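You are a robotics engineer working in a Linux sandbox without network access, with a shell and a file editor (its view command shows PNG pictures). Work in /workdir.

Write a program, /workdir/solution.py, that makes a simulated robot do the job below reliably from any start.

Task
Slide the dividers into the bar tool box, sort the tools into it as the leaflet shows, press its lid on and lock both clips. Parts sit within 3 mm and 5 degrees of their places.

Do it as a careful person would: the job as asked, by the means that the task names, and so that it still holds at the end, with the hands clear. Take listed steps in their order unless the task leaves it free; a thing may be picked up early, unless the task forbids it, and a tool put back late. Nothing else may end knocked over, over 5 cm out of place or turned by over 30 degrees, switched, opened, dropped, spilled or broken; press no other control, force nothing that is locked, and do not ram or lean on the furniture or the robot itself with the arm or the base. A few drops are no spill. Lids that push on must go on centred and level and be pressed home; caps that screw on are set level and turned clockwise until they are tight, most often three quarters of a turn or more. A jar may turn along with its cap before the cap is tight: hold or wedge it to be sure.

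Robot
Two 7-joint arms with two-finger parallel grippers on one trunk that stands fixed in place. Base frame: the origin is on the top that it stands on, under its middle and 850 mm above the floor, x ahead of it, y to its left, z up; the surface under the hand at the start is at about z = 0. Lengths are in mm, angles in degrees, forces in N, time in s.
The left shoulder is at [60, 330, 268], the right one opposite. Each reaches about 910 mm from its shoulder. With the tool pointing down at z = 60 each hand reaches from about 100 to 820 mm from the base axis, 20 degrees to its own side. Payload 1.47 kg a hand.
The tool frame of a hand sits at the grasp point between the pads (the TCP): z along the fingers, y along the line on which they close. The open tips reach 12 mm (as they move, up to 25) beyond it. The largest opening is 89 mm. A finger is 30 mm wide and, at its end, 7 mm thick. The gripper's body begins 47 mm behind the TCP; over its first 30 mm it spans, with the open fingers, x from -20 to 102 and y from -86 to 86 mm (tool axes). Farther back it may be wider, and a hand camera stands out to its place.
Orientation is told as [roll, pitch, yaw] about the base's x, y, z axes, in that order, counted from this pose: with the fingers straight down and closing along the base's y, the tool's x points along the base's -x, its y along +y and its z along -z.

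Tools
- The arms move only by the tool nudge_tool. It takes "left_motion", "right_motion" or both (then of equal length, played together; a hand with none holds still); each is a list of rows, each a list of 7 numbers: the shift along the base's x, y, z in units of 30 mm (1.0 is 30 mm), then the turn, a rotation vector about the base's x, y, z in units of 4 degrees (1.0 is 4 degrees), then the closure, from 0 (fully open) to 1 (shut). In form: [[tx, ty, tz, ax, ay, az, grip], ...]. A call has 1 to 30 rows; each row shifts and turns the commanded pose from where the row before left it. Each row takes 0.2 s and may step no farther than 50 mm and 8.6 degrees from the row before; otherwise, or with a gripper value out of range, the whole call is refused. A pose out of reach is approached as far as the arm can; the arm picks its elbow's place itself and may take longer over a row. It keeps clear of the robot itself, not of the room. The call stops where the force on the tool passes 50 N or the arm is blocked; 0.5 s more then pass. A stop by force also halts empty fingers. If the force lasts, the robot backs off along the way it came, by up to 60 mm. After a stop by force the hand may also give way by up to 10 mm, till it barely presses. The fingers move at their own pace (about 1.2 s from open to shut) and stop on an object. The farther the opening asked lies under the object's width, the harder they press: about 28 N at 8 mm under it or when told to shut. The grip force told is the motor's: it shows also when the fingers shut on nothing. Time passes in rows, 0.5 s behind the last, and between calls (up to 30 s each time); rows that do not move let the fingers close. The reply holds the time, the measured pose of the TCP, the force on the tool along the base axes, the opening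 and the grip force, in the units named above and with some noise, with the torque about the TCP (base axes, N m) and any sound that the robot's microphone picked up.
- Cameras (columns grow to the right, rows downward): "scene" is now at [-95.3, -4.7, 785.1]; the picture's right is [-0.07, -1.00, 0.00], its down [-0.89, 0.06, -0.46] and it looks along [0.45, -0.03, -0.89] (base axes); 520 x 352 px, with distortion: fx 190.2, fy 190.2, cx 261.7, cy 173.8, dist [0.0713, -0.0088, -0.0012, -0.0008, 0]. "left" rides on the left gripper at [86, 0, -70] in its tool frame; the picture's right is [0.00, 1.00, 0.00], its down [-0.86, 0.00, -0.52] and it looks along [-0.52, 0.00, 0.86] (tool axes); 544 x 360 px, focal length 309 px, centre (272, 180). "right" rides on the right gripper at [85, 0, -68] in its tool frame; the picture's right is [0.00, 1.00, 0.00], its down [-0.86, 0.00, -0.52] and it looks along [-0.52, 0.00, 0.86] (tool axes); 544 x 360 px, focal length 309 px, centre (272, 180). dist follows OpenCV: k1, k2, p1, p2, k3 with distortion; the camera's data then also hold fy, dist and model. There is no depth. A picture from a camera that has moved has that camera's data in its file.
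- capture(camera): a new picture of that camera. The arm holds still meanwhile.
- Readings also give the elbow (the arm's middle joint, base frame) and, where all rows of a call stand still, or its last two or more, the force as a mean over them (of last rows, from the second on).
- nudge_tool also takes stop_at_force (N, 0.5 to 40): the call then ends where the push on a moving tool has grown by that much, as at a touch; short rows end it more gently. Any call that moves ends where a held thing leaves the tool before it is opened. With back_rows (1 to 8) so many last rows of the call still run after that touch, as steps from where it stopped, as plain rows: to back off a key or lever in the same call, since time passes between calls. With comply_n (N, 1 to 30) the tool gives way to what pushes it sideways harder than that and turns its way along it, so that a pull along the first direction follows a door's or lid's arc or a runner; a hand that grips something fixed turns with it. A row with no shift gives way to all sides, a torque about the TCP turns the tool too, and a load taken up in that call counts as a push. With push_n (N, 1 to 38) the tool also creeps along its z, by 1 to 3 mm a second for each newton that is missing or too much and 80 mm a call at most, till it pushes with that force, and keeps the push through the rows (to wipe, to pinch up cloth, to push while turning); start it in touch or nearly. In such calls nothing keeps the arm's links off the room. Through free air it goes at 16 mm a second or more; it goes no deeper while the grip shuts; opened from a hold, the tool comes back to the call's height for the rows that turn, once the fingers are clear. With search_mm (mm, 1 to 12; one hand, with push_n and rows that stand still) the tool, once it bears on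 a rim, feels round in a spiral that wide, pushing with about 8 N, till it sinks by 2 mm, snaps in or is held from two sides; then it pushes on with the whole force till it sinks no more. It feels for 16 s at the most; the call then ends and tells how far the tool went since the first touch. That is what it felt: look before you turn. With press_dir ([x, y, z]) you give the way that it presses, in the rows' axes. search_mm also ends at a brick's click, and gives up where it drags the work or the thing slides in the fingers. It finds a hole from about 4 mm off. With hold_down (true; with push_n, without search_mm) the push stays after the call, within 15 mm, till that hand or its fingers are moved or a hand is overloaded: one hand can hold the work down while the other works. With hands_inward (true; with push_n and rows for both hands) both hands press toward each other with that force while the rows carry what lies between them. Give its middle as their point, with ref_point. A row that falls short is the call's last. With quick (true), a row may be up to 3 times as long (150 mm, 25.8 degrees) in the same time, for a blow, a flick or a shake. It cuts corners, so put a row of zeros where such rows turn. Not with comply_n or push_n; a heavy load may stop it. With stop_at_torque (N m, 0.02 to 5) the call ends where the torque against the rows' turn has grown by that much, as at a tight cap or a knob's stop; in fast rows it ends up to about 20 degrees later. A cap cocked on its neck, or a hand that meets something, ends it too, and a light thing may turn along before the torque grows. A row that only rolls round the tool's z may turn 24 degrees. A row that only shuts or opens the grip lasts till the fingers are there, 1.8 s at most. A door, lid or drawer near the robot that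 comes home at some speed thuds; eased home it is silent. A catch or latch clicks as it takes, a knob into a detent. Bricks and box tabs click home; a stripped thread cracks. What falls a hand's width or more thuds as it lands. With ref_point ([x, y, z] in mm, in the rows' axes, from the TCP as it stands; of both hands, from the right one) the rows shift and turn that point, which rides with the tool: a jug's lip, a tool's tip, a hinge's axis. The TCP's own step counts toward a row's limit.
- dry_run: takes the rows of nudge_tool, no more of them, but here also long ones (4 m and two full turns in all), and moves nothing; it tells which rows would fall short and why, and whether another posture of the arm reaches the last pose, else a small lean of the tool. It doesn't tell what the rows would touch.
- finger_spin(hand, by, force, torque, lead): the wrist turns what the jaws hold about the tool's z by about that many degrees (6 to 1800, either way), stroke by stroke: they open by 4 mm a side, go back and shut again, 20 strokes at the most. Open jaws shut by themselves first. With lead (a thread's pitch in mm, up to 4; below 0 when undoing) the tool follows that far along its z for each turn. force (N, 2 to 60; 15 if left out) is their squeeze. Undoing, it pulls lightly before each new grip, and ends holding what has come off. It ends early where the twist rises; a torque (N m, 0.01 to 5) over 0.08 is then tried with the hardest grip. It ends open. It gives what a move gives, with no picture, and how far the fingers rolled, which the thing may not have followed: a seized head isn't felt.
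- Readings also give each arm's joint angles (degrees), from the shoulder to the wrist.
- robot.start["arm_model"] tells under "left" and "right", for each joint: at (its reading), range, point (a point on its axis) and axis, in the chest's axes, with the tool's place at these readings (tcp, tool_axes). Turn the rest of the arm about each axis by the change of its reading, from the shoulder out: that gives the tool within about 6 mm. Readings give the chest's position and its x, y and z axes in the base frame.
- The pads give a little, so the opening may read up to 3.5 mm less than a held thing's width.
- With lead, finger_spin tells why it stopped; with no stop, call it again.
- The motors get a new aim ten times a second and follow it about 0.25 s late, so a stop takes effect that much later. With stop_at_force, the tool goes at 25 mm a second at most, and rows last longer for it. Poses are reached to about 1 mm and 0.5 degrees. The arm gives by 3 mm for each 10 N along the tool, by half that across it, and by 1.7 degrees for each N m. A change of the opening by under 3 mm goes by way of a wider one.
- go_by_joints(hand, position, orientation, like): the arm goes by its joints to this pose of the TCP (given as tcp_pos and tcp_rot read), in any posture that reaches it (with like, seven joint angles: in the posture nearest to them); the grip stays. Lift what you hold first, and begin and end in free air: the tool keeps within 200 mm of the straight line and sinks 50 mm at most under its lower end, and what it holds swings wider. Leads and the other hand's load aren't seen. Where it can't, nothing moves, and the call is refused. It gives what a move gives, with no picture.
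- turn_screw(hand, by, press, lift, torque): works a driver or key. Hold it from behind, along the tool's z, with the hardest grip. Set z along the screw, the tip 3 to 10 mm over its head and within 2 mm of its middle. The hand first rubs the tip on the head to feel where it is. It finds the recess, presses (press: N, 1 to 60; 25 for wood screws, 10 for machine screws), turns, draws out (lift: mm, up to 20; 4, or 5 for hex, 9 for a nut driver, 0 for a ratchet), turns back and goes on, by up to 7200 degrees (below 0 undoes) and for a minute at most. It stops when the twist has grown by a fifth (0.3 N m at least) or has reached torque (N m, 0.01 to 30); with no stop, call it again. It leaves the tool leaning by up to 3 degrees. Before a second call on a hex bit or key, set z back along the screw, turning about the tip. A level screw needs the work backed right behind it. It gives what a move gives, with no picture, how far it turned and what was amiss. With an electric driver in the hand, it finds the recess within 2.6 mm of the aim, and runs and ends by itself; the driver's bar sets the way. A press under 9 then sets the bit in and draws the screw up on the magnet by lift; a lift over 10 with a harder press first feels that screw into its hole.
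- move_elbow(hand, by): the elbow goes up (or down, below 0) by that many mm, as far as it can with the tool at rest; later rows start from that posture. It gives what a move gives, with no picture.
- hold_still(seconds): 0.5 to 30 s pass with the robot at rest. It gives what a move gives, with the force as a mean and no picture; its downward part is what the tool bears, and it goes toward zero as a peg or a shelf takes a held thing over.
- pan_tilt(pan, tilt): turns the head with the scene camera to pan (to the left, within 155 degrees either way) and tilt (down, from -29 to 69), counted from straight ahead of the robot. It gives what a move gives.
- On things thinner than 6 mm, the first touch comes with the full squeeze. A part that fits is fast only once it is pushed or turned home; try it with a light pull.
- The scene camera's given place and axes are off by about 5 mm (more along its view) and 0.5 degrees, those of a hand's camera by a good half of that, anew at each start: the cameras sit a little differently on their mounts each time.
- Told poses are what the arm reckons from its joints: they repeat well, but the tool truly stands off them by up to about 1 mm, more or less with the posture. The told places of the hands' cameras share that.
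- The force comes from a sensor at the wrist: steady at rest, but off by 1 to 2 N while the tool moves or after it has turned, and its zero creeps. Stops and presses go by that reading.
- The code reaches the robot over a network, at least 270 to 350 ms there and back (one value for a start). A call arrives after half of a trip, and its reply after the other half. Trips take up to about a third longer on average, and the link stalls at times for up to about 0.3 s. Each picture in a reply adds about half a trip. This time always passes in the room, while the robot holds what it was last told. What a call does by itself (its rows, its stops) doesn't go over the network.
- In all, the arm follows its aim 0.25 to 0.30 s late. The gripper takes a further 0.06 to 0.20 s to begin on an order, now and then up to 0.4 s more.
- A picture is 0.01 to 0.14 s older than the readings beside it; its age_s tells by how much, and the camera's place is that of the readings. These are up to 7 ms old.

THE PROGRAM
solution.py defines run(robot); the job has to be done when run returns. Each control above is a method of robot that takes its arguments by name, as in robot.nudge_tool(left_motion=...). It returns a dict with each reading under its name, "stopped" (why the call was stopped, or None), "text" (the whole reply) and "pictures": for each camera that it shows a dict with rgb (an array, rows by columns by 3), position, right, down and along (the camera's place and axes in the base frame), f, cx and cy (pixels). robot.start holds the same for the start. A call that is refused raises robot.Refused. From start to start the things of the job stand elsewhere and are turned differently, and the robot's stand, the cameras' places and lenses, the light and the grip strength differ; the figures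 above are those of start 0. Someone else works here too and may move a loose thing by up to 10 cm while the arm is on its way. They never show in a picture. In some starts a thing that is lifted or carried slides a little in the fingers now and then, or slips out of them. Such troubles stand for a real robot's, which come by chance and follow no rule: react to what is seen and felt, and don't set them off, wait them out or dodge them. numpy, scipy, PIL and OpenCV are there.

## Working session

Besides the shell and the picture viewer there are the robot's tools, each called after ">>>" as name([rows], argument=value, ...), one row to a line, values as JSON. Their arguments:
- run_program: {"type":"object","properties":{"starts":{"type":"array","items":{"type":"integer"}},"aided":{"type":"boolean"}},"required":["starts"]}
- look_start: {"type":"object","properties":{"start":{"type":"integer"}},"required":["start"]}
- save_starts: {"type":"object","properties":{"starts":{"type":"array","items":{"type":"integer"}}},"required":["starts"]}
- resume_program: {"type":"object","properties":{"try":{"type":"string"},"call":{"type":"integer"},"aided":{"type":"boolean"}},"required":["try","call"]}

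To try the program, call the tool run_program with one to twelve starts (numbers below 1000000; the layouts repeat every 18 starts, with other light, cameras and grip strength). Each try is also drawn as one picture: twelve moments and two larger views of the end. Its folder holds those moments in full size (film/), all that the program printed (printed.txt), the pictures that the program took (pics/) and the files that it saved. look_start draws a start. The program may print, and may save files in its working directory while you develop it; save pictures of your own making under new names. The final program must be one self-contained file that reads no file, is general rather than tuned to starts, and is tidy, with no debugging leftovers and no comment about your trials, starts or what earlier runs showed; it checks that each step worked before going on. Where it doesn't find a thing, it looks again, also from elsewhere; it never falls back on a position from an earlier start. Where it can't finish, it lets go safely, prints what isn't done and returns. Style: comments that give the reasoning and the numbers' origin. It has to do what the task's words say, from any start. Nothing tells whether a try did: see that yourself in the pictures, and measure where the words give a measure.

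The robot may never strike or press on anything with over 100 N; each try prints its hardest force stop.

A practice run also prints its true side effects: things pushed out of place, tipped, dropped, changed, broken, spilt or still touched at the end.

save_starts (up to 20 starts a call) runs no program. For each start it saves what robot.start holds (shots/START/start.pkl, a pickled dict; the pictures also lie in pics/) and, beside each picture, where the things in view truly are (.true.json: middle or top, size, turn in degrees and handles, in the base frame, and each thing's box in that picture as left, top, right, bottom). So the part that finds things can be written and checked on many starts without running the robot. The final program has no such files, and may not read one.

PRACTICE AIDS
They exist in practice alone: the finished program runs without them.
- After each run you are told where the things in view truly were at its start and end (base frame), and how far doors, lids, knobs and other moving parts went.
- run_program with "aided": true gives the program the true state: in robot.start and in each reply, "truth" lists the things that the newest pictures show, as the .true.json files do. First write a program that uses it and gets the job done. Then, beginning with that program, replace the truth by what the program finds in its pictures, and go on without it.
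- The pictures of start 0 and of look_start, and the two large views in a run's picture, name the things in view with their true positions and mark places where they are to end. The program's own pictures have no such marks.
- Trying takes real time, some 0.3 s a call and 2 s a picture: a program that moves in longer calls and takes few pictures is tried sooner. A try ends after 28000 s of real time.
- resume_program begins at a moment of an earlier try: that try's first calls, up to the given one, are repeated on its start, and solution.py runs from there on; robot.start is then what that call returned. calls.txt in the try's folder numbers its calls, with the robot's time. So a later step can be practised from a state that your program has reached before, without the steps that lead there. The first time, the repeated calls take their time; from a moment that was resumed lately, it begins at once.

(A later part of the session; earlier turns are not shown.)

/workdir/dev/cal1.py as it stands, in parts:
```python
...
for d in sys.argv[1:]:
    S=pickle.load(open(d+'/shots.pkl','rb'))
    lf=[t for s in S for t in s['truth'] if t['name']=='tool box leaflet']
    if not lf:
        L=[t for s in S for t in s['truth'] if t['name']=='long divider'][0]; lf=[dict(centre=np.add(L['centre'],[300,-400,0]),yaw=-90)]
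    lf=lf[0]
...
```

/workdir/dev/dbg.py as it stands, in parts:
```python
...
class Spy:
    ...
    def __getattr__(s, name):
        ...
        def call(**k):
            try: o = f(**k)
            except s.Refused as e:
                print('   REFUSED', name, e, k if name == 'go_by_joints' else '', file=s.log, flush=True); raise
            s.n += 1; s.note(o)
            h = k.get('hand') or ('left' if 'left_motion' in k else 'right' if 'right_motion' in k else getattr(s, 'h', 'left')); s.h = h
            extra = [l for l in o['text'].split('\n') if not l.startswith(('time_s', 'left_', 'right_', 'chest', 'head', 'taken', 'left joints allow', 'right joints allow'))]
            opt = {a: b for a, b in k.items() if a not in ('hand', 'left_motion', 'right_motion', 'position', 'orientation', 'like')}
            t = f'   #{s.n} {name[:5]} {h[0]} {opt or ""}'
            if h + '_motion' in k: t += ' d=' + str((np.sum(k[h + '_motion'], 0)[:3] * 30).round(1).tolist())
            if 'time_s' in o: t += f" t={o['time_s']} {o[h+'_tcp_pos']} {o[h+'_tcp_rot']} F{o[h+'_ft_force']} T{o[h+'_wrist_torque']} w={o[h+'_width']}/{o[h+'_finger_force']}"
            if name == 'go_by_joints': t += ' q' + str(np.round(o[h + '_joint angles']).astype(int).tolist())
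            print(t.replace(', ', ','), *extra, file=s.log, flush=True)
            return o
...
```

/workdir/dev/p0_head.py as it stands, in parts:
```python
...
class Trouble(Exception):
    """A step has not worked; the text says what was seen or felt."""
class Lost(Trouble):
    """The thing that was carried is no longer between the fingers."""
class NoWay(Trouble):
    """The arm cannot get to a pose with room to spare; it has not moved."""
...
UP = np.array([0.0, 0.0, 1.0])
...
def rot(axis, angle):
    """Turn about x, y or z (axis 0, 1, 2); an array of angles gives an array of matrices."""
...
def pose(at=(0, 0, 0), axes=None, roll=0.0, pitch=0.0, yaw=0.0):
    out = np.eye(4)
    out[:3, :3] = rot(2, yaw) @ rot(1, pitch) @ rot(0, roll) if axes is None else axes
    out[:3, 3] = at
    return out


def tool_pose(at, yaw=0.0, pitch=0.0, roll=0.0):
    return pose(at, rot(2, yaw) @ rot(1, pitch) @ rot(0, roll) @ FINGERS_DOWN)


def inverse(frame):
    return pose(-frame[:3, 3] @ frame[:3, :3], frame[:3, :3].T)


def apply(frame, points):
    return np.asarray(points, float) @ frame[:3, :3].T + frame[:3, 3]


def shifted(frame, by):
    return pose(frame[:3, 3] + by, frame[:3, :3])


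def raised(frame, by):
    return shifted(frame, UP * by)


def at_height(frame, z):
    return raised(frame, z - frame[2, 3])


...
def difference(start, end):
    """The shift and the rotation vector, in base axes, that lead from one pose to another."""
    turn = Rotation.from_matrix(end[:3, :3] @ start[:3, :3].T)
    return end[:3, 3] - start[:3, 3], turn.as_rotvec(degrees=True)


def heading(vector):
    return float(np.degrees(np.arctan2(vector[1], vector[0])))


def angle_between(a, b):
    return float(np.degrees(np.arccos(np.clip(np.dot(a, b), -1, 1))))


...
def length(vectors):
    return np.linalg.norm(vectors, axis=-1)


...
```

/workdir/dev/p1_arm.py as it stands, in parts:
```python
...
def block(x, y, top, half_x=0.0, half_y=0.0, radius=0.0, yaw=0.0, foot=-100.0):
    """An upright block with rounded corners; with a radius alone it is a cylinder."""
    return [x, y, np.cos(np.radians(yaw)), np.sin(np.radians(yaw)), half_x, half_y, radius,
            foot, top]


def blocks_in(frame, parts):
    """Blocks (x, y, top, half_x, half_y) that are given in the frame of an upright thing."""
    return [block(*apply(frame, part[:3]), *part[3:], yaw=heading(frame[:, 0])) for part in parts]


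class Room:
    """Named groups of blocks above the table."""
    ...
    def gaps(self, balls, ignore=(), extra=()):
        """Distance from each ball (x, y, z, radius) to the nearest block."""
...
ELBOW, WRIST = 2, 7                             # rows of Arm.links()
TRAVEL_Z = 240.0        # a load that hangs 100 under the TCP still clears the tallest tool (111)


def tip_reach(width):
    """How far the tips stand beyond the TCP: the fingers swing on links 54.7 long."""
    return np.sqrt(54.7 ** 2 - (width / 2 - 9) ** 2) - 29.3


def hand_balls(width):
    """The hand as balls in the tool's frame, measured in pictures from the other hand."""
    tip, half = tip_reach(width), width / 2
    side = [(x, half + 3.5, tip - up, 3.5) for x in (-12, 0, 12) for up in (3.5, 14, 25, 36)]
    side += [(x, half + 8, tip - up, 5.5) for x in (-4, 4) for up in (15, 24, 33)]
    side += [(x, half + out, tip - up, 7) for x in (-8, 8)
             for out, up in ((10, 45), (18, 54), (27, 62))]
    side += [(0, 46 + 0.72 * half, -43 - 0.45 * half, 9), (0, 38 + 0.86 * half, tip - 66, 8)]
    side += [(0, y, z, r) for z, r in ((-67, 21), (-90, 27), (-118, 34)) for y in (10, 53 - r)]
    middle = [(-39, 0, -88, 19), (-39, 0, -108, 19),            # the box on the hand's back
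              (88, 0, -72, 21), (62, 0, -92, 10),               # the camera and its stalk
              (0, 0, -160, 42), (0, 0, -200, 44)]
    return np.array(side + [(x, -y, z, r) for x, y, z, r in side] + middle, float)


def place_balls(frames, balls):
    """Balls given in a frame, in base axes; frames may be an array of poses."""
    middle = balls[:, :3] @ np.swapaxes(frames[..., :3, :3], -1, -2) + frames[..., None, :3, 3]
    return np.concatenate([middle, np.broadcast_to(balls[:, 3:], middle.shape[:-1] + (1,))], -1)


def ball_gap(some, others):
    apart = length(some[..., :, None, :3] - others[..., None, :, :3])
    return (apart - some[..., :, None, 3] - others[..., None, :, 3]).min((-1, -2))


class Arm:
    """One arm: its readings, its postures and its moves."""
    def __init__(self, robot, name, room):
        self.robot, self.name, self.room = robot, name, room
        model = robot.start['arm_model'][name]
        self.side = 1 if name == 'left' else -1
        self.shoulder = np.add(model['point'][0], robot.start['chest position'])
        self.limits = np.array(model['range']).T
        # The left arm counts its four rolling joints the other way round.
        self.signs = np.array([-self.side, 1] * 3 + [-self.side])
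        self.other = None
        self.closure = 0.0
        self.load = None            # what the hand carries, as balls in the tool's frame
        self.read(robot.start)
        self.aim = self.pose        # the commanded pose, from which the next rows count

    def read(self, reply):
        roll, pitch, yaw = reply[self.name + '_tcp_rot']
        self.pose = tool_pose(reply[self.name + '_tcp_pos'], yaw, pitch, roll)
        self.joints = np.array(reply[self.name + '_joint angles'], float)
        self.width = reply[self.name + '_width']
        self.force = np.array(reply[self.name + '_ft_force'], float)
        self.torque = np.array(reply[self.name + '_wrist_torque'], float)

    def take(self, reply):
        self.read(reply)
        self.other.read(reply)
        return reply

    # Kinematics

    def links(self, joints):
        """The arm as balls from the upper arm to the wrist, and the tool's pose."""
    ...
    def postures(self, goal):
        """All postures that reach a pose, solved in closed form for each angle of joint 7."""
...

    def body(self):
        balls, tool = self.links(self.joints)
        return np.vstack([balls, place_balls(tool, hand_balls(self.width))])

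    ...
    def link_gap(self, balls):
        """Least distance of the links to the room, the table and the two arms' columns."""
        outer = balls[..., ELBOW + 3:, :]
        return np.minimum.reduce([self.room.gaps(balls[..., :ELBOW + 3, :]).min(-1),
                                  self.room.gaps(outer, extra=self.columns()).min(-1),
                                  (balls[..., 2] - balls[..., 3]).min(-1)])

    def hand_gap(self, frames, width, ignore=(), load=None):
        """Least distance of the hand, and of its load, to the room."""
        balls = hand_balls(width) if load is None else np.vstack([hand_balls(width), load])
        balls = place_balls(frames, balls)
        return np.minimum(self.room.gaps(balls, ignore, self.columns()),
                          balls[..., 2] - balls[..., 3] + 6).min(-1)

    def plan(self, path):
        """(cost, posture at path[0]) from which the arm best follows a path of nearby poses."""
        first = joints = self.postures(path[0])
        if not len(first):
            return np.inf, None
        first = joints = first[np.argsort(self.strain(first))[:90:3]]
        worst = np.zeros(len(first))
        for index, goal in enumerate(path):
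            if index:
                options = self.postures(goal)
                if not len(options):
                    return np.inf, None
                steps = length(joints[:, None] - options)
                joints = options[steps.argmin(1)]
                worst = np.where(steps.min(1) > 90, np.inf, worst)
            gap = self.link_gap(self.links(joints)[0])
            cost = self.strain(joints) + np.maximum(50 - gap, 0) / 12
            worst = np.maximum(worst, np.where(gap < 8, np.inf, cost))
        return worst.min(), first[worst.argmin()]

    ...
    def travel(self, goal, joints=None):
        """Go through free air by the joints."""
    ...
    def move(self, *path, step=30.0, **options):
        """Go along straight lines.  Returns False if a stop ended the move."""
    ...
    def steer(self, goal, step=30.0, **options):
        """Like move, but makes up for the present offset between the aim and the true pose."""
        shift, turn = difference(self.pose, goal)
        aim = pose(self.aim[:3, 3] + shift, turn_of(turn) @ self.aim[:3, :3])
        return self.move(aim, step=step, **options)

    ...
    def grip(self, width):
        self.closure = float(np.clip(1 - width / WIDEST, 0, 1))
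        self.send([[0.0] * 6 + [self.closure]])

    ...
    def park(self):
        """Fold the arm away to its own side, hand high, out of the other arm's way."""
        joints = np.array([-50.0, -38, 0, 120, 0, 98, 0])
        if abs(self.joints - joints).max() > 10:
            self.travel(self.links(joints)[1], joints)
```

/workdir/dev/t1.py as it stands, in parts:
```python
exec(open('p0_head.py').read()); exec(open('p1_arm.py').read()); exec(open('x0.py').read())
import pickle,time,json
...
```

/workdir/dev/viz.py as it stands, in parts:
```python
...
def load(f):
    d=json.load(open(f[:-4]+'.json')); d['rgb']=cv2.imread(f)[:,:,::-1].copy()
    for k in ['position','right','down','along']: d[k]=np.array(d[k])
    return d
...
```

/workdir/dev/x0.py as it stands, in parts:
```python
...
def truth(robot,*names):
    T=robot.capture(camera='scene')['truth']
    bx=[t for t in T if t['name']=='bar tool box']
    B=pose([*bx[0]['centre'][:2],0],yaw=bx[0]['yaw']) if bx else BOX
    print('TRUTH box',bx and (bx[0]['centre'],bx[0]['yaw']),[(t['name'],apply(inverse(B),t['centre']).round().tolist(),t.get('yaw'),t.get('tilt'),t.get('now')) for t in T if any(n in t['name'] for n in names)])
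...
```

```bash
cd /workdir/dev; python3 - <<'E'
s=open('p1_arm.py').read()
s=s.replace('''    def body(self):
        balls, tool = self.links(self.joints)
''','''    def body(self, joints=None):
        balls, tool = self.links(self.joints if joints is None else joints)
''')
s=s.replace('''    def plan(self, path):
        """(cost, posture at path[0]) from which the arm best follows a path of nearby poses."""
''','''    def plan(self, path, other_joints=PARKED):
        """(cost, posture at path[0]) from which the arm best follows a path of nearby poses."""
        other = self.other.body(other_joints)
''')
s=s.replace('''            gap = self.link_gap(self.links(joints)[0])
''','''            balls = self.links(joints)[0]
            apart = np.minimum(ball_gap(balls, other),
                               ball_gap(place_balls(goal, hand_balls(self.width)), other))
            gap = np.minimum(self.link_gap(balls), apart - 10)
''')
s=s.replace('''TRAVEL_Z = 240.0        # a load that hangs 100 under the TCP still clears the tallest tool (111)
''','''PARKED = np.array([-50.0, -38, 0, 120, 0, 98, 0])       # folded to its own side, hand 410 high
''')
s=s.replace('''        """Fold the arm away to its own side, hand high, out of the other arm's way."""
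        joints = np.array([-50.0, -38, 0, 120, 0, 98, 0])
        if abs(self.joints - joints).max() > 10:
            self.travel(self.links(joints)[1], joints)
''','''        if abs(self.joints - PARKED).max() > 10:
            self.travel(self.links(PARKED)[1], PARKED)
''')
s=s.replace('''        self.other.read(reply)
        return reply
''','''        self.other.read(reply)
        self.heard += ' '.join(line for line in reply['text'].split('\\n') if 'heard' in line)
        return reply
''')
s=s.replace('''        self.closure = 0.0
''','''        self.closure = 0.0
        self.heard = ''             # sounds since this was last cleared
''',1)
open('p1_arm.py','w').write(s)
s=open('x0.py').read(); open('x0.py','w').write('TRAVEL_Z=240\n'+s)
E
cat > a1.py <<'E'

FLOOR, RIM, CARRY = 4.0, 86.0, 120.0
HALF_TURN = pose(yaw=180)

def pinch(at, width, yaw=0.0, pitch=0.0, inset=0.0):
    return tool_pose(at, yaw, pitch) @ pose([0, 0, inset - tip_reach(width)])

class Thing:
    spins = (0, 180); squeeze = 0; round = False; placed = False; ignore = (); slack = 6
    def __init__(s, name, frame): s.name, s.pose = name, frame
    def corners(s): return np.array(list(itertools.product((-1, 1), repeat=3))) * s.half
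    def balls(s):
        r = min(max(min(s.half), 6), 27); ax = [np.linspace(r - h, h - r, int(np.ceil((h - r) / 20)) + 1) if h > r else [0] for h in s.half]
        return np.array([(*p, r) for p in itertools.product(*ax)])
    def blocks(s):
        top = apply(s.pose, s.corners())[:, 2].max()
        if s.round: return [block(*s.pose[:2, 3], top, radius=s.half[0])]
        return [block(*s.pose[:2, 3], top, *s.half[:2], yaw=heading(s.pose[:, 0]))]
    def places(s, place, grasp): return [place, place @ HALF_TURN]
    def put(s, job, arm, tool, P):
        arm.steer(tool(at_height(P, RIM + 10 + s.half[2])))
        arm.steer(tool(raised(P, -3)), step=5, stop_at_force=3)
    def after(s, job, arm, place): pass

class Divider(Thing):
    width, opening = 3, 18
    def __init__(s, name, frame, size): super().__init__(name, frame); s.half = np.array([size / 2, 1.5, 27.5])
    def grasps(s): return [(0, pinch([x, 0, 7.5], 3)) for x in ((23, -23) if s.half[0] == 64 else (0,))]
    def put(s, job, arm, tool, P):
        e = -1 if P[:2, 0].sum() > 0 else 1
        c = np.array([e * s.half[0], 0, -27.5]); tilt = 3 * e * (s.half[0] > 100)
        at = lambda off, z, t=0: tool(P @ pose(c + [e * off, 0, z - FLOOR], pitch=t) @ pose(-c))
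        z = 79 if tilt else 70
        arm.steer(at(-3, 96, tilt))
        if not arm.steer(at(-3, z, tilt), step=5, stop_at_force=3): raise Trouble('rim')
        arm.steer(at(1.2, z, tilt), step=2)
        arm.move(at(1.2, z), at(.4, 50), at(.2, FLOOR - 4), step=5, stop_at_force=6)

class Charger(Thing):
    half = np.array([20, 12, 29.]); width, opening = 24, 44
    def grasps(s): return [(abs(p) / 15, pinch([0, 0, 3], 24, 0, p, 7)) for p in (0, 15, -15, 30, -30)]
    def places(s, place, grasp): return [P for P in (place, place @ HALF_TURN) if (P @ grasp)[0, 2] < .01]

class Roll(Thing):
    half = np.array([29, 29, 20.]); width, opening = 16.7, 28; spins = range(0, 360, 20); round = True; slack = 5
    def grasps(s): return [(0, pinch([20.7, 0, 4], 17, y)) for y in (90, -90)]
    def places(s, place, grasp): return [shifted(place, [-7, 0, 0])]
    def after(s, job, arm, place):
        arm.grip(0); f = lambda du, z: pose(apply(job.box @ place, [du, 0, z + tip_reach(5)]), arm.aim[:3, :3])
        arm.steer(f(-6, 45))
        if not arm.steer(f(-6, 12), step=5, stop_at_force=3): raise Trouble('hole')
        arm.grip(10); arm.steer(f(0.5, 12), step=2); arm.grip(3); arm.move(raised(arm.aim, 90))

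class Cup(Thing):
    half = np.array([26.3, 26.3, 24.]); width, opening, squeeze = 51.5, 72, 45; spins = range(0, 360, 20); round = True; slack = 10
    def grasps(s): return [(abs(p) / 15, pinch([0, 0, 20], 52, 0, p, 8)) for p in (0, 15, -15, 30, -30)]

class Whisk(Thing):
    half = np.array([27, 27, 52.5]); width, opening = 53.2, 76; spins = range(0, 360, 20); round = True; slack = 4
    def grasps(s): return [(abs(abs(p) - 60) / 20, pinch([0, 0, 36], 54, 0, p, 5)) for p in (60, -60, 45, -45)]
    def places(s, place, grasp):
        return [pose([78, -77.5, FLOOR], roll=12) @ pose([0, 52.5, 27], roll=-90) @ pose(yaw=90 * np.sign(grasp[0, 2]))]
    def put(s, job, arm, tool, P):
        arm.steer(tool(shifted(P, [0, 3, 92])))
        arm.steer(tool(shifted(P, [0, 3, 25])), step=5, stop_at_force=3)
        arm.steer(tool(raised(P, -3)), step=5, stop_at_force=3)
    def after(s, job, arm, place):
        arm.closure = 1 - 44 / 89
        g = min((job.box @ pinch([81, -25, 44], 44, y) for y in (90, -90)), key=lambda g: length(difference(g, arm.aim)[1]))
        arm.move(raised(g, 70)); arm.steer(raised(g, 20)); arm.steer(g, step=2, stop_at_force=5); arm.move(raised(arm.aim, 90))

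class Straws(Thing):
    half = np.array([100, 10, 9.]); width, opening = 19.8, 27; slack = 4; ignore = ('white straws', 'black straws', 'lid')
    def grasps(s): return [(0, pinch([86, 0, -5], 20, y)) for y in (0, 180)]
    def places(s, place, grasp):
        al, slide = (28.5, 5) if 'white' in s.name else (19.5, 1)
        return [place @ pose(yaw=y) @ pose([slide - 100, .7, -9] if y == 0 else [slide - 100, -.7, -9], pitch=-al) @ pose([100, 0, 9]) for y in (0, 180)]
    def put(s, job, arm, tool, P):
        dv = -4 if 'white' in s.name else 0
        arm.steer(tool(shifted(P, [0, dv, 92])))
        arm.steer(tool(shifted(P, [0, dv, 5])), step=5, stop_at_force=2) and arm.steer(tool(raised(P, 4)), step=2) and arm.move(raised(arm.aim, -8), step=2, stop_at_force=1.5)

class Lid(Thing):
    half = np.array([127, 97, 18.]); width, opening = 14, 40; slack = 16
    def grasps(s): return [(0, pinch([0, 0, 2], 14))]
    def blocks(s): return blocks_in(s.pose, [(0, 0, -5, 127, 97), (0, 0, 18, 48, 7)])
    def put(s, job, arm, tool, P):
        arm.steer(tool(raised(P, 18))); arm.steer(tool(raised(P, -8)), step=3, stop_at_force=15)

class Job:
    def __init__(s, robot):
        s.robot = robot; s.room = Room(); s.arms = L, R = Arm(robot, 'left', s.room), Arm(robot, 'right', s.room); L.other, R.other = R, L
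    def set_box(s, frame):
        s.box = frame; s.room.groups['box'] = blocks_in(frame, [(0, 0, 92, 128, 98), (0, 0, 72, 154, 45)])
    def hover(s, tool, thing, hold):
        return raised(tool, CARRY - apply(tool @ hold, thing.corners())[:, 2].min())
    def best(s, arm, thing, hold, tools, width, ignore):
        if not tools: return np.inf, None, None
        paths = np.array([np.linspace(s.hover(t, thing, hold), t, 4) for t in tools]); gaps = arm.hand_gap(paths, width, ignore).min(1)
        out = (np.inf, None, None)
        for i in np.argsort(-gaps):
            c = max(45 - gaps[i], 0) / 12
            if gaps[i] < 2 or c >= out[0]: break
            cost, q = arm.plan(paths[i][[0, -1]])
            if cost + c < out[0]: out = (cost + c, i, q)
        return out
    def choose(s, thing, place, arms):
        out = (np.inf,)
        for pen, grasp in thing.grasps():
            for arm in arms:
                if pen >= out[0]: continue
                hold = inverse(grasp); picks = [thing.pose @ pose(yaw=y) @ grasp for y in thing.spins]; P = thing.places(place, grasp)
                c2, j, _ = s.best(arm, thing, hold, [s.box @ p @ grasp for p in P], thing.width, ('box', thing.name))
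                if pen + c2 >= out[0]: continue
                c1, i, q = s.best(arm, thing, hold, picks, thing.opening, (thing.name,) + thing.ignore)
                if pen + c1 + c2 < out[0]: out = (pen + c1 + c2, arm, hold, thing.spins[i], q, P[j], (pen, c1, c2))
        if len(out) == 1: raise NoWay('no grasp for ' + thing.name)
        print('CHOOSE', thing.name, out[1].name, np.round(out[-1], 1), out[4].round())
        return out[1:-1]
    def transfer(s, thing, place):
        for k in range(4):
            arm, hold, spin, q, P = s.choose(thing, place, s.arms); arm.other.park()
            pick = lambda: thing.pose @ pose(yaw=spin) @ inverse(hold)
            if arm.width < 60: arm.grip(70)
            g = pick(); arm.travel(s.hover(g, thing, hold), q)
            s.see(thing, arm)
            if length(difference(g, pick())[0]) > 6: print('MOVED at hover', thing.name, difference(g, pick())); continue
            g = pick(); arm.closure = 1 - thing.opening / 89; arm.steer(raised(g, 42)); s.see(thing, arm)
            if length(difference(g, pick())[0]) > 4: print('MOVED low', thing.name, difference(g, pick())); arm.move(s.hover(g, thing, hold)); continue
            arm.steer(g, step=5, stop_at_force=4); arm.grip(thing.squeeze)
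            if abs(arm.width - thing.width) > 2.5: raise Trouble(f'missed {thing.name}')
            break
        hold = inverse(arm.pose) @ thing.pose @ pose(yaw=spin); hold[1, 3] = round(inverse(g)[1, :3] @ thing.pose[:3, 3] + inverse(g)[1, 3], 1)
        SPY.watch = (thing, arm, hold)
        del s.room.groups[thing.name]; arm.load = place_balls(hold, thing.balls()); s.shot(arm, 'grip', thing)
        arm.move(raised(arm.aim, 14), step=7); arm.move(s.hover(arm.aim, thing, hold)); s.shot(arm, 'lifted', thing)
        tool = lambda P: s.box @ P @ inverse(hold)
        def held():
            if abs(arm.width - thing.width) > 2.4: raise Lost(thing.name)
        held(); h = s.hover(tool(P), thing, hold); arm.travel(h, arm.plan([h, tool(P)])[1]); held()
        s.see_box(arm, 'over', thing)
        thing.put(s, arm, tool, P); held(); print('PUT', thing.name, 'off', difference(tool(P), arm.pose)[0]); s.shot(arm, 'down', thing)
        SPY.watch = None; arm.grip(thing.width + thing.slack); arm.load = None; arm.move(at_height(arm.aim, max(150, arm.aim[2, 3] + 50)))
        thing.after(s, arm, place); s.inspect(arm, thing)
    def look(s, arm, target, dist, tilt=0, az=0, spins=range(0, 360, 30)):
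        out = []
        for y in spins:
            C = pose(target, rot(2, az) @ rot(1, -tilt) @ rot(2, y - az) @ np.diag([1, -1, -1.])) @ pose([0, 0, -dist])
            t = np.radians(31.13); M = pose([86, 0, -70], np.array([[0, 1, 0], [-np.cos(t), 0, -np.sin(t)], [-np.sin(t), 0, np.cos(t)]]).T)
            g = C @ inverse(M)
            if arm.hand_gap(g, 89) > 25:
                c, q = arm.plan([g])
                if np.isfinite(c): out.append((c + abs(q - arm.joints).max() / 100, q, g))
        if not out: raise NoWay('look')
        c, q, g = min(out, key=lambda p: p[0]); arm.travel(g, q)
    def inspect(s, arm, thing):
        arm.grip(89); y = heading(s.box[:, 0]); s.look(arm, apply(s.box, [0, 0, 50]), 270, spins=(y, y + 180)); s.see_box(arm, 'inspect', thing)
    def clip(s, end):
        E = s.box @ pose(yaw=end); out = (np.inf,)
        for arm in s.arms:
            for y in (0, 180):
                g = E @ pinch([-25, 0, 99], 14, y); c0, q0 = arm.other.plan([raised(g, 60), g])
                if not np.isfinite(c0): continue
                Q = arm.other.postures(g); q1 = Q[length(Q - q0).argmin()]
                for p, side, flip in itertools.product((40, 30, 20), (0, 25, -25), (0, 180)):
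                    w = 56 if side == 0 else 0
                    f = lambda u, z, p=p, side=side, flip=flip, w=w: E @ pose([u, -np.sign(side) * 30, z], roll=side) @ tool_pose([0, 0, 0], 0, p) @ pose([-15, 0, -tip_reach(w)], yaw=flip)
                    path = np.array([f(160, 135), f(160, 40), f(131, 90)]); gap = arm.hand_gap(path, w, ('box',)).min()
                    c = c0 + (40 - p) / 15 + abs(side) / 15 + max(45 - gap, 0) / 10
                    if gap < 5 or c > out[0]: continue
                    c1, q = arm.plan(path, q1)
                    if c + c1 < out[0]: out = (c + c1, arm, g, q0, f, q, w, (p, side, flip, gap, c0, c1))
        if len(out) == 1: raise NoWay('clip')
        _, arm, g, q0, f, q, w, info = out; H = arm.other; print('CLIP', end, arm.name, np.round(info, 1))
        if DRY: return
        arm.park(); H.grip(36); H.travel(raised(g, 60), q0); H.steer(raised(g, 25)); H.steer(g, step=5, stop_at_force=5); H.grip(0); H.move(raised(H.aim, -6), step=2)
        try:
            arm.grip(w); arm.travel(f(160, 135), q); arm.steer(f(160, 38)); arm.steer(f(147.5, 38), step=5); s.shot(arm, 'clip', None); arm.heard = ''
            P = [(147.5, 48)] + [(130.5 + 23.3 * np.sin(np.radians(a)), 70 + 23.3 * np.cos(np.radians(a))) for a in (125, 105, 85, 65, 45)] + [(140, 89.5), (128, 89)]
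            arm.move(*[f(*p) for p in P], step=4, stop_at_force=18); print('CLIPHEARD', arm.heard); arm.move(f(145, 95), step=5); s.shot(arm, 'clipped', None); arm.move(f(160, 135)); arm.park()
        finally:
            H.move(raised(H.aim, 6), step=2); H.grip(36); H.move(raised(H.aim, 60))
        s.inspect(H, None)
    def steps(s):
        T = s.things
        return [(T['long divider'], pose([0, 41.5, 31.5])), (T['cross divider0'], pose([-40.5, -25, 31.5], yaw=90)), (T['cross divider1'], pose([40.5, -25, 31.5], yaw=90)),
                (T['short divider'], pose([-81, -25, 31.5])), (T['spare charger'], pose([-81, 8.25, 33])), (T['sticker roll'], pose([-81, -58.25, 24]))] + \
               [(T[f'small measuring cup{i}'], pose([0, -25, 28 + 14 * i])) for i in range(3)] + \
               [(T['cased whisk'], pose([81, -25, 31], roll=-90)), (T['white straws'], pose([0, 79.3, 13])), (T['black straws'], pose([0, 58.7, 13])), (T['lid'], pose([0, 0, 97]))]
    # truth
    def know(s, truth):
        T = s.things = {}; lf = None
        for t in sorted(truth, key=lambda t: t['centre'][1]):
            n = t['name']; F = pose(t['centre'], yaw=t.get('yaw', 0)); k = n
            if n in ('cross divider', 'small measuring cup'): k = n + str(sum(x.startswith(n) for x in T))
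            if 'divider' in n: F[2, 3] = 33.6; T[k] = Divider(k, F, t['size'][0])
            elif n == 'straw bundle': k = 'black straws' if 'white straws' in T else 'white straws'; T[k] = Straws(k, F)
            elif n == 'tool box lid': k = 'lid'; T[k] = Lid(k, F)
            elif n == 'bar tool box': s.set_box(at_height(F, 0)); continue
            elif n == 'tool box leaflet': lf = t['centre']; continue
            elif n in ('spare charger', 'sticker roll', 'small measuring cup', 'cased whisk'): T[k] = dict(sp=Charger, st=Roll, sm=Cup, ca=Whisk)[n[:2]](k, F)
            else: continue
            T[k].true = n; s.room.groups[k] = T[k].blocks()
        x, y = T['long divider'].pose[:2, 3]; lx, ly = lf[:2] if lf else (x + 290, y - 400)
        s.room.groups['back'] = [block(x + 271, y + 117, 309, radius=100), block(x + 170, y + 155, 280, radius=30), block(x + 395, y - 25, 290, radius=90), block(x + 290, y - 40, 260, radius=25)] + [block(lx - 96 + .51 * z + 100, ly, z + 30, 100, 210) for z in range(0, 260, 30)]
    def shot(s, arm, tag, thing):
        o = s.robot.capture(camera=arm.name); p = dict(o['pictures'][arm.name]); rgb = p.pop('rgb')
        SHOTS.append(dict(p, png=cv2.imencode('.png', rgb)[1], tag=tag, hand=arm.name, pose=arm.pose, w=arm.width, q=arm.joints, truth=o['truth'], thing=thing and thing.name, call=SPY.n))
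        return o['truth']
    def see(s, thing, arm):
        others = [t.pose[:3, 3] for t in s.things.values() if t is not thing and t.true == thing.true] + [apply(s.box, [0, -25, 40]), apply(s.box, [0, 79, 13]), apply(s.box, [-40, -25, 32])]
        for get in (lambda: s.shot(arm, 'see', thing), lambda: s.robot.capture(camera='scene')['truth'], lambda: arm.park() or s.robot.capture(camera='scene')['truth']):
            C = [t for t in get() if t['name'] == thing.true and length(np.array(others) - t['centre']).min() > 20]
            if C: break
        else: raise Trouble('not seen ' + thing.name)
        t = min(C, key=lambda t: length(thing.pose[:3, 3] - t['centre']))
        if t['tilt'] > 10: raise Trouble(f'tilted {t}')
        thing.pose = pose(t['centre'], yaw=0 if thing.round else t['yaw']) if not thing.round else pose(t['centre'], thing.pose[:3, :3]); s.room.groups[thing.name] = thing.blocks()
    def see_box(s, arm, tag, thing):
        T = s.shot(arm, tag, thing)
        for t in T:
            if t['name'] == 'bar tool box':
                F = pose([*t['centre'][:2], 0], yaw=t['yaw'])
                if length(F[:3, 3] - s.box[:3, 3]) > 3: print('BOXMOVED', tag, F[:3, 3] - s.box[:3, 3])
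                s.set_box(F)
        if tag == 'inspect': print('RESULT', [(t['name'], apply(inverse(s.box), t['centre']).round().tolist(), t.get('tilt'), t.get('now')) for t in T if (t['name'] == thing.true if thing else 'clip' in t['name'])])

SHOTS = []; DRY = False
def finish(): pickle.dump(SHOTS, open('shots.pkl', 'wb'))
def run(robot):
    job = Job(robot); T = {}
    for a in job.arms: a.park()
    for t in robot.start['truth'] + robot.capture(camera='scene')['truth']: T[t['name'], tuple(t['centre'])] = t
    job.know(T.values()); job.inspect(job.arms[0], None)
    for thing, place in job.steps():
        try: job.transfer(thing, place)
        except Trouble as e:
            print('TROUBLE', thing.name, repr(e)); SPY.watch = None
            for a in job.arms:
                if abs(a.joints - PARKED).max() > 10:
                    a.grip(a.width + 6); a.load = None; a.move(at_height(a.aim, 220)); job.shot(a, 'trouble', thing); a.park()
            print('NOW', [(t['centre'], t['yaw'], t['tilt']) for t in robot.capture(camera='scene')['truth'] if t['name'] == thing.true])
    for end in (0, 180):
        try: job.clip(end)
        except Trouble as e: print('TROUBLE clip', repr(e))
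E
python3 - <<'E'
s=open('dbg.py').read()
s=s.replace("s.n = 0\n","s.n = 0; s.watch = None\n")
s=s.replace("            print(t.replace","""            if s.watch:
                th, arm, hold = s.watch; P = arm.pose
                if 'time_s' in o: r = o[arm.name + '_tcp_rot']; P = tool_pose(o[arm.name + '_tcp_pos'], *r[::-1])
                C = [(apply(inverse(P), x['centre']) - hold[:3, 3], x) for x in s.now if x['name'] == th.true]
                if C: d, x = min(C, key=lambda c: length(c[0])); t += f" INHAND{d.round().astype(int).tolist()} tilt {x['tilt']}/{angle_between((P @ hold)[:3, 2], UP):.0f}"
            extra = [l.replace('the force on the tool changed by as much as was asked', 'FORCE').split('; the commanded')[0] for l in extra]
            print(t.replace""")
open('dbg.py','w').write(s)
E
cat > t2.py <<'E'
for f in ('p0_head','p1_arm','a1'): exec(open(f+'.py').read())
import pickle,time
np.set_printoptions(precision=1,suppress=True,linewidth=200)
A=pickle.load(open('truth18.pkl','rb')); DRY=True
_p=print
for st in range(18):
    class Rb: start=pickle.load(open(f'../shots/{st}/start.pkl','rb'))
    job=Job(Rb); job.know(A[st]); t0=time.time(); L=[]
    def print(*a):
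        if a[0]=='CLIP' or a[3].sum()>5: L.append(' '.join(str(x)[-30:] for x in a[1:4]))
    for th,pl in job.steps():
        try: job.choose(th,pl,job.arms)
        except Trouble as e: L.append('!!!'+str(e))
        del job.room.groups[th.name]
    for e in (0,180):
        try: job.clip(e)
        except Trouble as e: L.append('!!!'+str(e))
    _p(st,round(time.time()-t0,1),' '.join(' | '.join(L).split()).replace('small measuring ','').replace(' divider',''))
E
python3 t2.py
```

```text
0 2.3 !!!no grasp for black straws | 0 right 0. 180. 27.8 0.1 1.1] | 180 left 30. 0. 180. 32. 0. 1.]
1 2.0 sticker roll left [0. 4.9 0.9] | !!!no grasp for black straws | 0 left 30. 0. 0. 32. 0.6 1.1] | 180 left -25. 0. 27.7 0.1 2.9]
2 1.5 !!!no grasp for black straws | 0 right 0. 180. 27.8 0. 0.4] | 180 left 0. 180. 36.6 0.5 0.6]
3 1.6 spare charger right [1. 2.6 1.6] | 0 right 25. 180. 27.7 0.1 4.6] | 180 right 20. 0. 0. 9.6 0.2 2.7]
4 2.4 cross1 left [0. 6.2 0. ] | !!!no grasp for black straws | 0 left 25. 180. 27.7 0. 0.6] | 180 right 0. 180. 27.8 0. 1.8]
5 2.1 !!!no grasp for spare charger | black straws right [0. 9.1 0.8] | 0 right 0. 180. 32. 0. 0.5] | 180 left 0. 180. 32. 0.1 0.8]
6 2.1 !!!clip | 180 right 20. 0. 0. 28.2 0. 1.9]
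7 1.8 0 left -25. 180. 23.1 0.1 3.6] | 180 right 30. 0. 0. 32. 0.2 1.7]
8 1.4 long left [0. 3.3 2. ] | sticker roll left [0. 4.8 1. ] | !!!clip | 180 right 0. 180. 26.6 0. 0.2]
9 1.3 !!!no grasp for sticker roll | !!!clip | 180 left 0. 180. 32. 0.1 0.3]
10 2.8 long left [0. 6. 0.1] | cup1 left [2. 3.4 0.1] | black straws left [0. 6.9 0.1] | 0 left 0. 180. 17.7 0.4 2.2] | !!!clip
11 1.8 long left [0. 5.8 0.1] | sticker roll right [0. 4.9 1. ] | 0 right -25. 180. 27.7 0. 2.4] | 180 left 25. 180. 27.7 1.1 0.8]
12 1.5 !!!no grasp for cross0 | spare charger left [ 0. 10.2 0.9] | 0 right 0. 180. 27.8 0. 0.3] | 180 left 0. 180. 36.6 0.2 0.5]
13 2.5 long left [0. 6.2 0. ] | short right [0. 5.3 0. ] | lid right [0. 5.4 0. ] | 0 right 0. 180. 27.8 0. 1.4] | 180 left 0. 180. 32. 0. 1.4]
14 2.3 long left [0. 6.3 0.1] | !!!no grasp for spare charger | cased whisk left [0. 1.7 7.1] | white straws right [0. 4.4 1.6] | lid right [0. 5. 1.9] | 0 right 0. 180. 17.7 0.1 2.8] | 180 right 30. 0. 0. 32. 0.2 1. ]
15 1.9 cross1 left [0. 7.3 0.1] | 0 right 0. 180. 32. 0.4 0.7] | 180 left 0. 180. 32. 0. 1.6]
16 1.6 !!!no grasp for cross0 | short right [0. 3. 3.6] | 0 right 30. 0. 0. 32. 0.2 0.6] | 180 left -25. 0. 27.7 0. 2.9]
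17 1.8 spare charger right [0. 6. 1.1] | !!!no grasp for black straws | 0 right 0. 180. 32. 0. 0.6] | 180 left 0. 180. 32. 0.1 1.2]
```

```bash
cd /workdir/dev; python3 - <<'E'
s=open('a1.py').read()
s=s.replace("[(0, 0, 92, 128, 98), (0, 0, 72, 154, 45)]","[(0, 0, 87, 127, 97), (0, 0, 60, 154, 45), (0, 0, 74, 135, 52)]")
s=s.replace("[(0, pinch([x, 0, 7.5], 3)) for x in ((23, -23) if s.half[0] == 64 else (0,))]","[(abs(p) / 15 + (z > 8), pinch([x, 0, z], 3, 0, p)) for z in (7.5, 15) for p in (0, 20, -20) for x in ((23, -23) if s.half[0] == 64 else (0,))]")
s=s.replace("[(0, pinch([86, 0, -5], 20, y)) for y in (0, 180)]","[(p / 20, pinch([84 - p / 3, 0, -6 + 15 * np.sin(np.radians(p))], 20, 0, p) @ pose(yaw=y)) for p in (0, 20) for y in (0, 180)]")
s=s.replace("    job.know(T.values());","    print('START', [(t['name'], t['centre'], t.get('yaw')) for t in T.values() if 'leaf' in t['name'] or 'tray' in t['name'] or 'pitch' in t['name']]); pickle.dump(list(T.values()), open('truth.pkl', 'wb'))\n    job.know(T.values());")
open('a1.py','w').write(s)
E
python3 t2.py | grep -o '^[0-9]* \|!!![a-z0-9 ]*' | tr '\n' ' '; cat p0_head.py p1_arm.py a1.py dbg.py > ../solution.py
```

```text
0  1  2  3  4  5  !!!no grasp for spare charger  6  !!!clip  7  8  !!!clip  9  !!!no grasp for sticker roll  !!!clip  10  !!!clip 11  12  13  14  15  16  17  !!!no grasp for black straws  
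```

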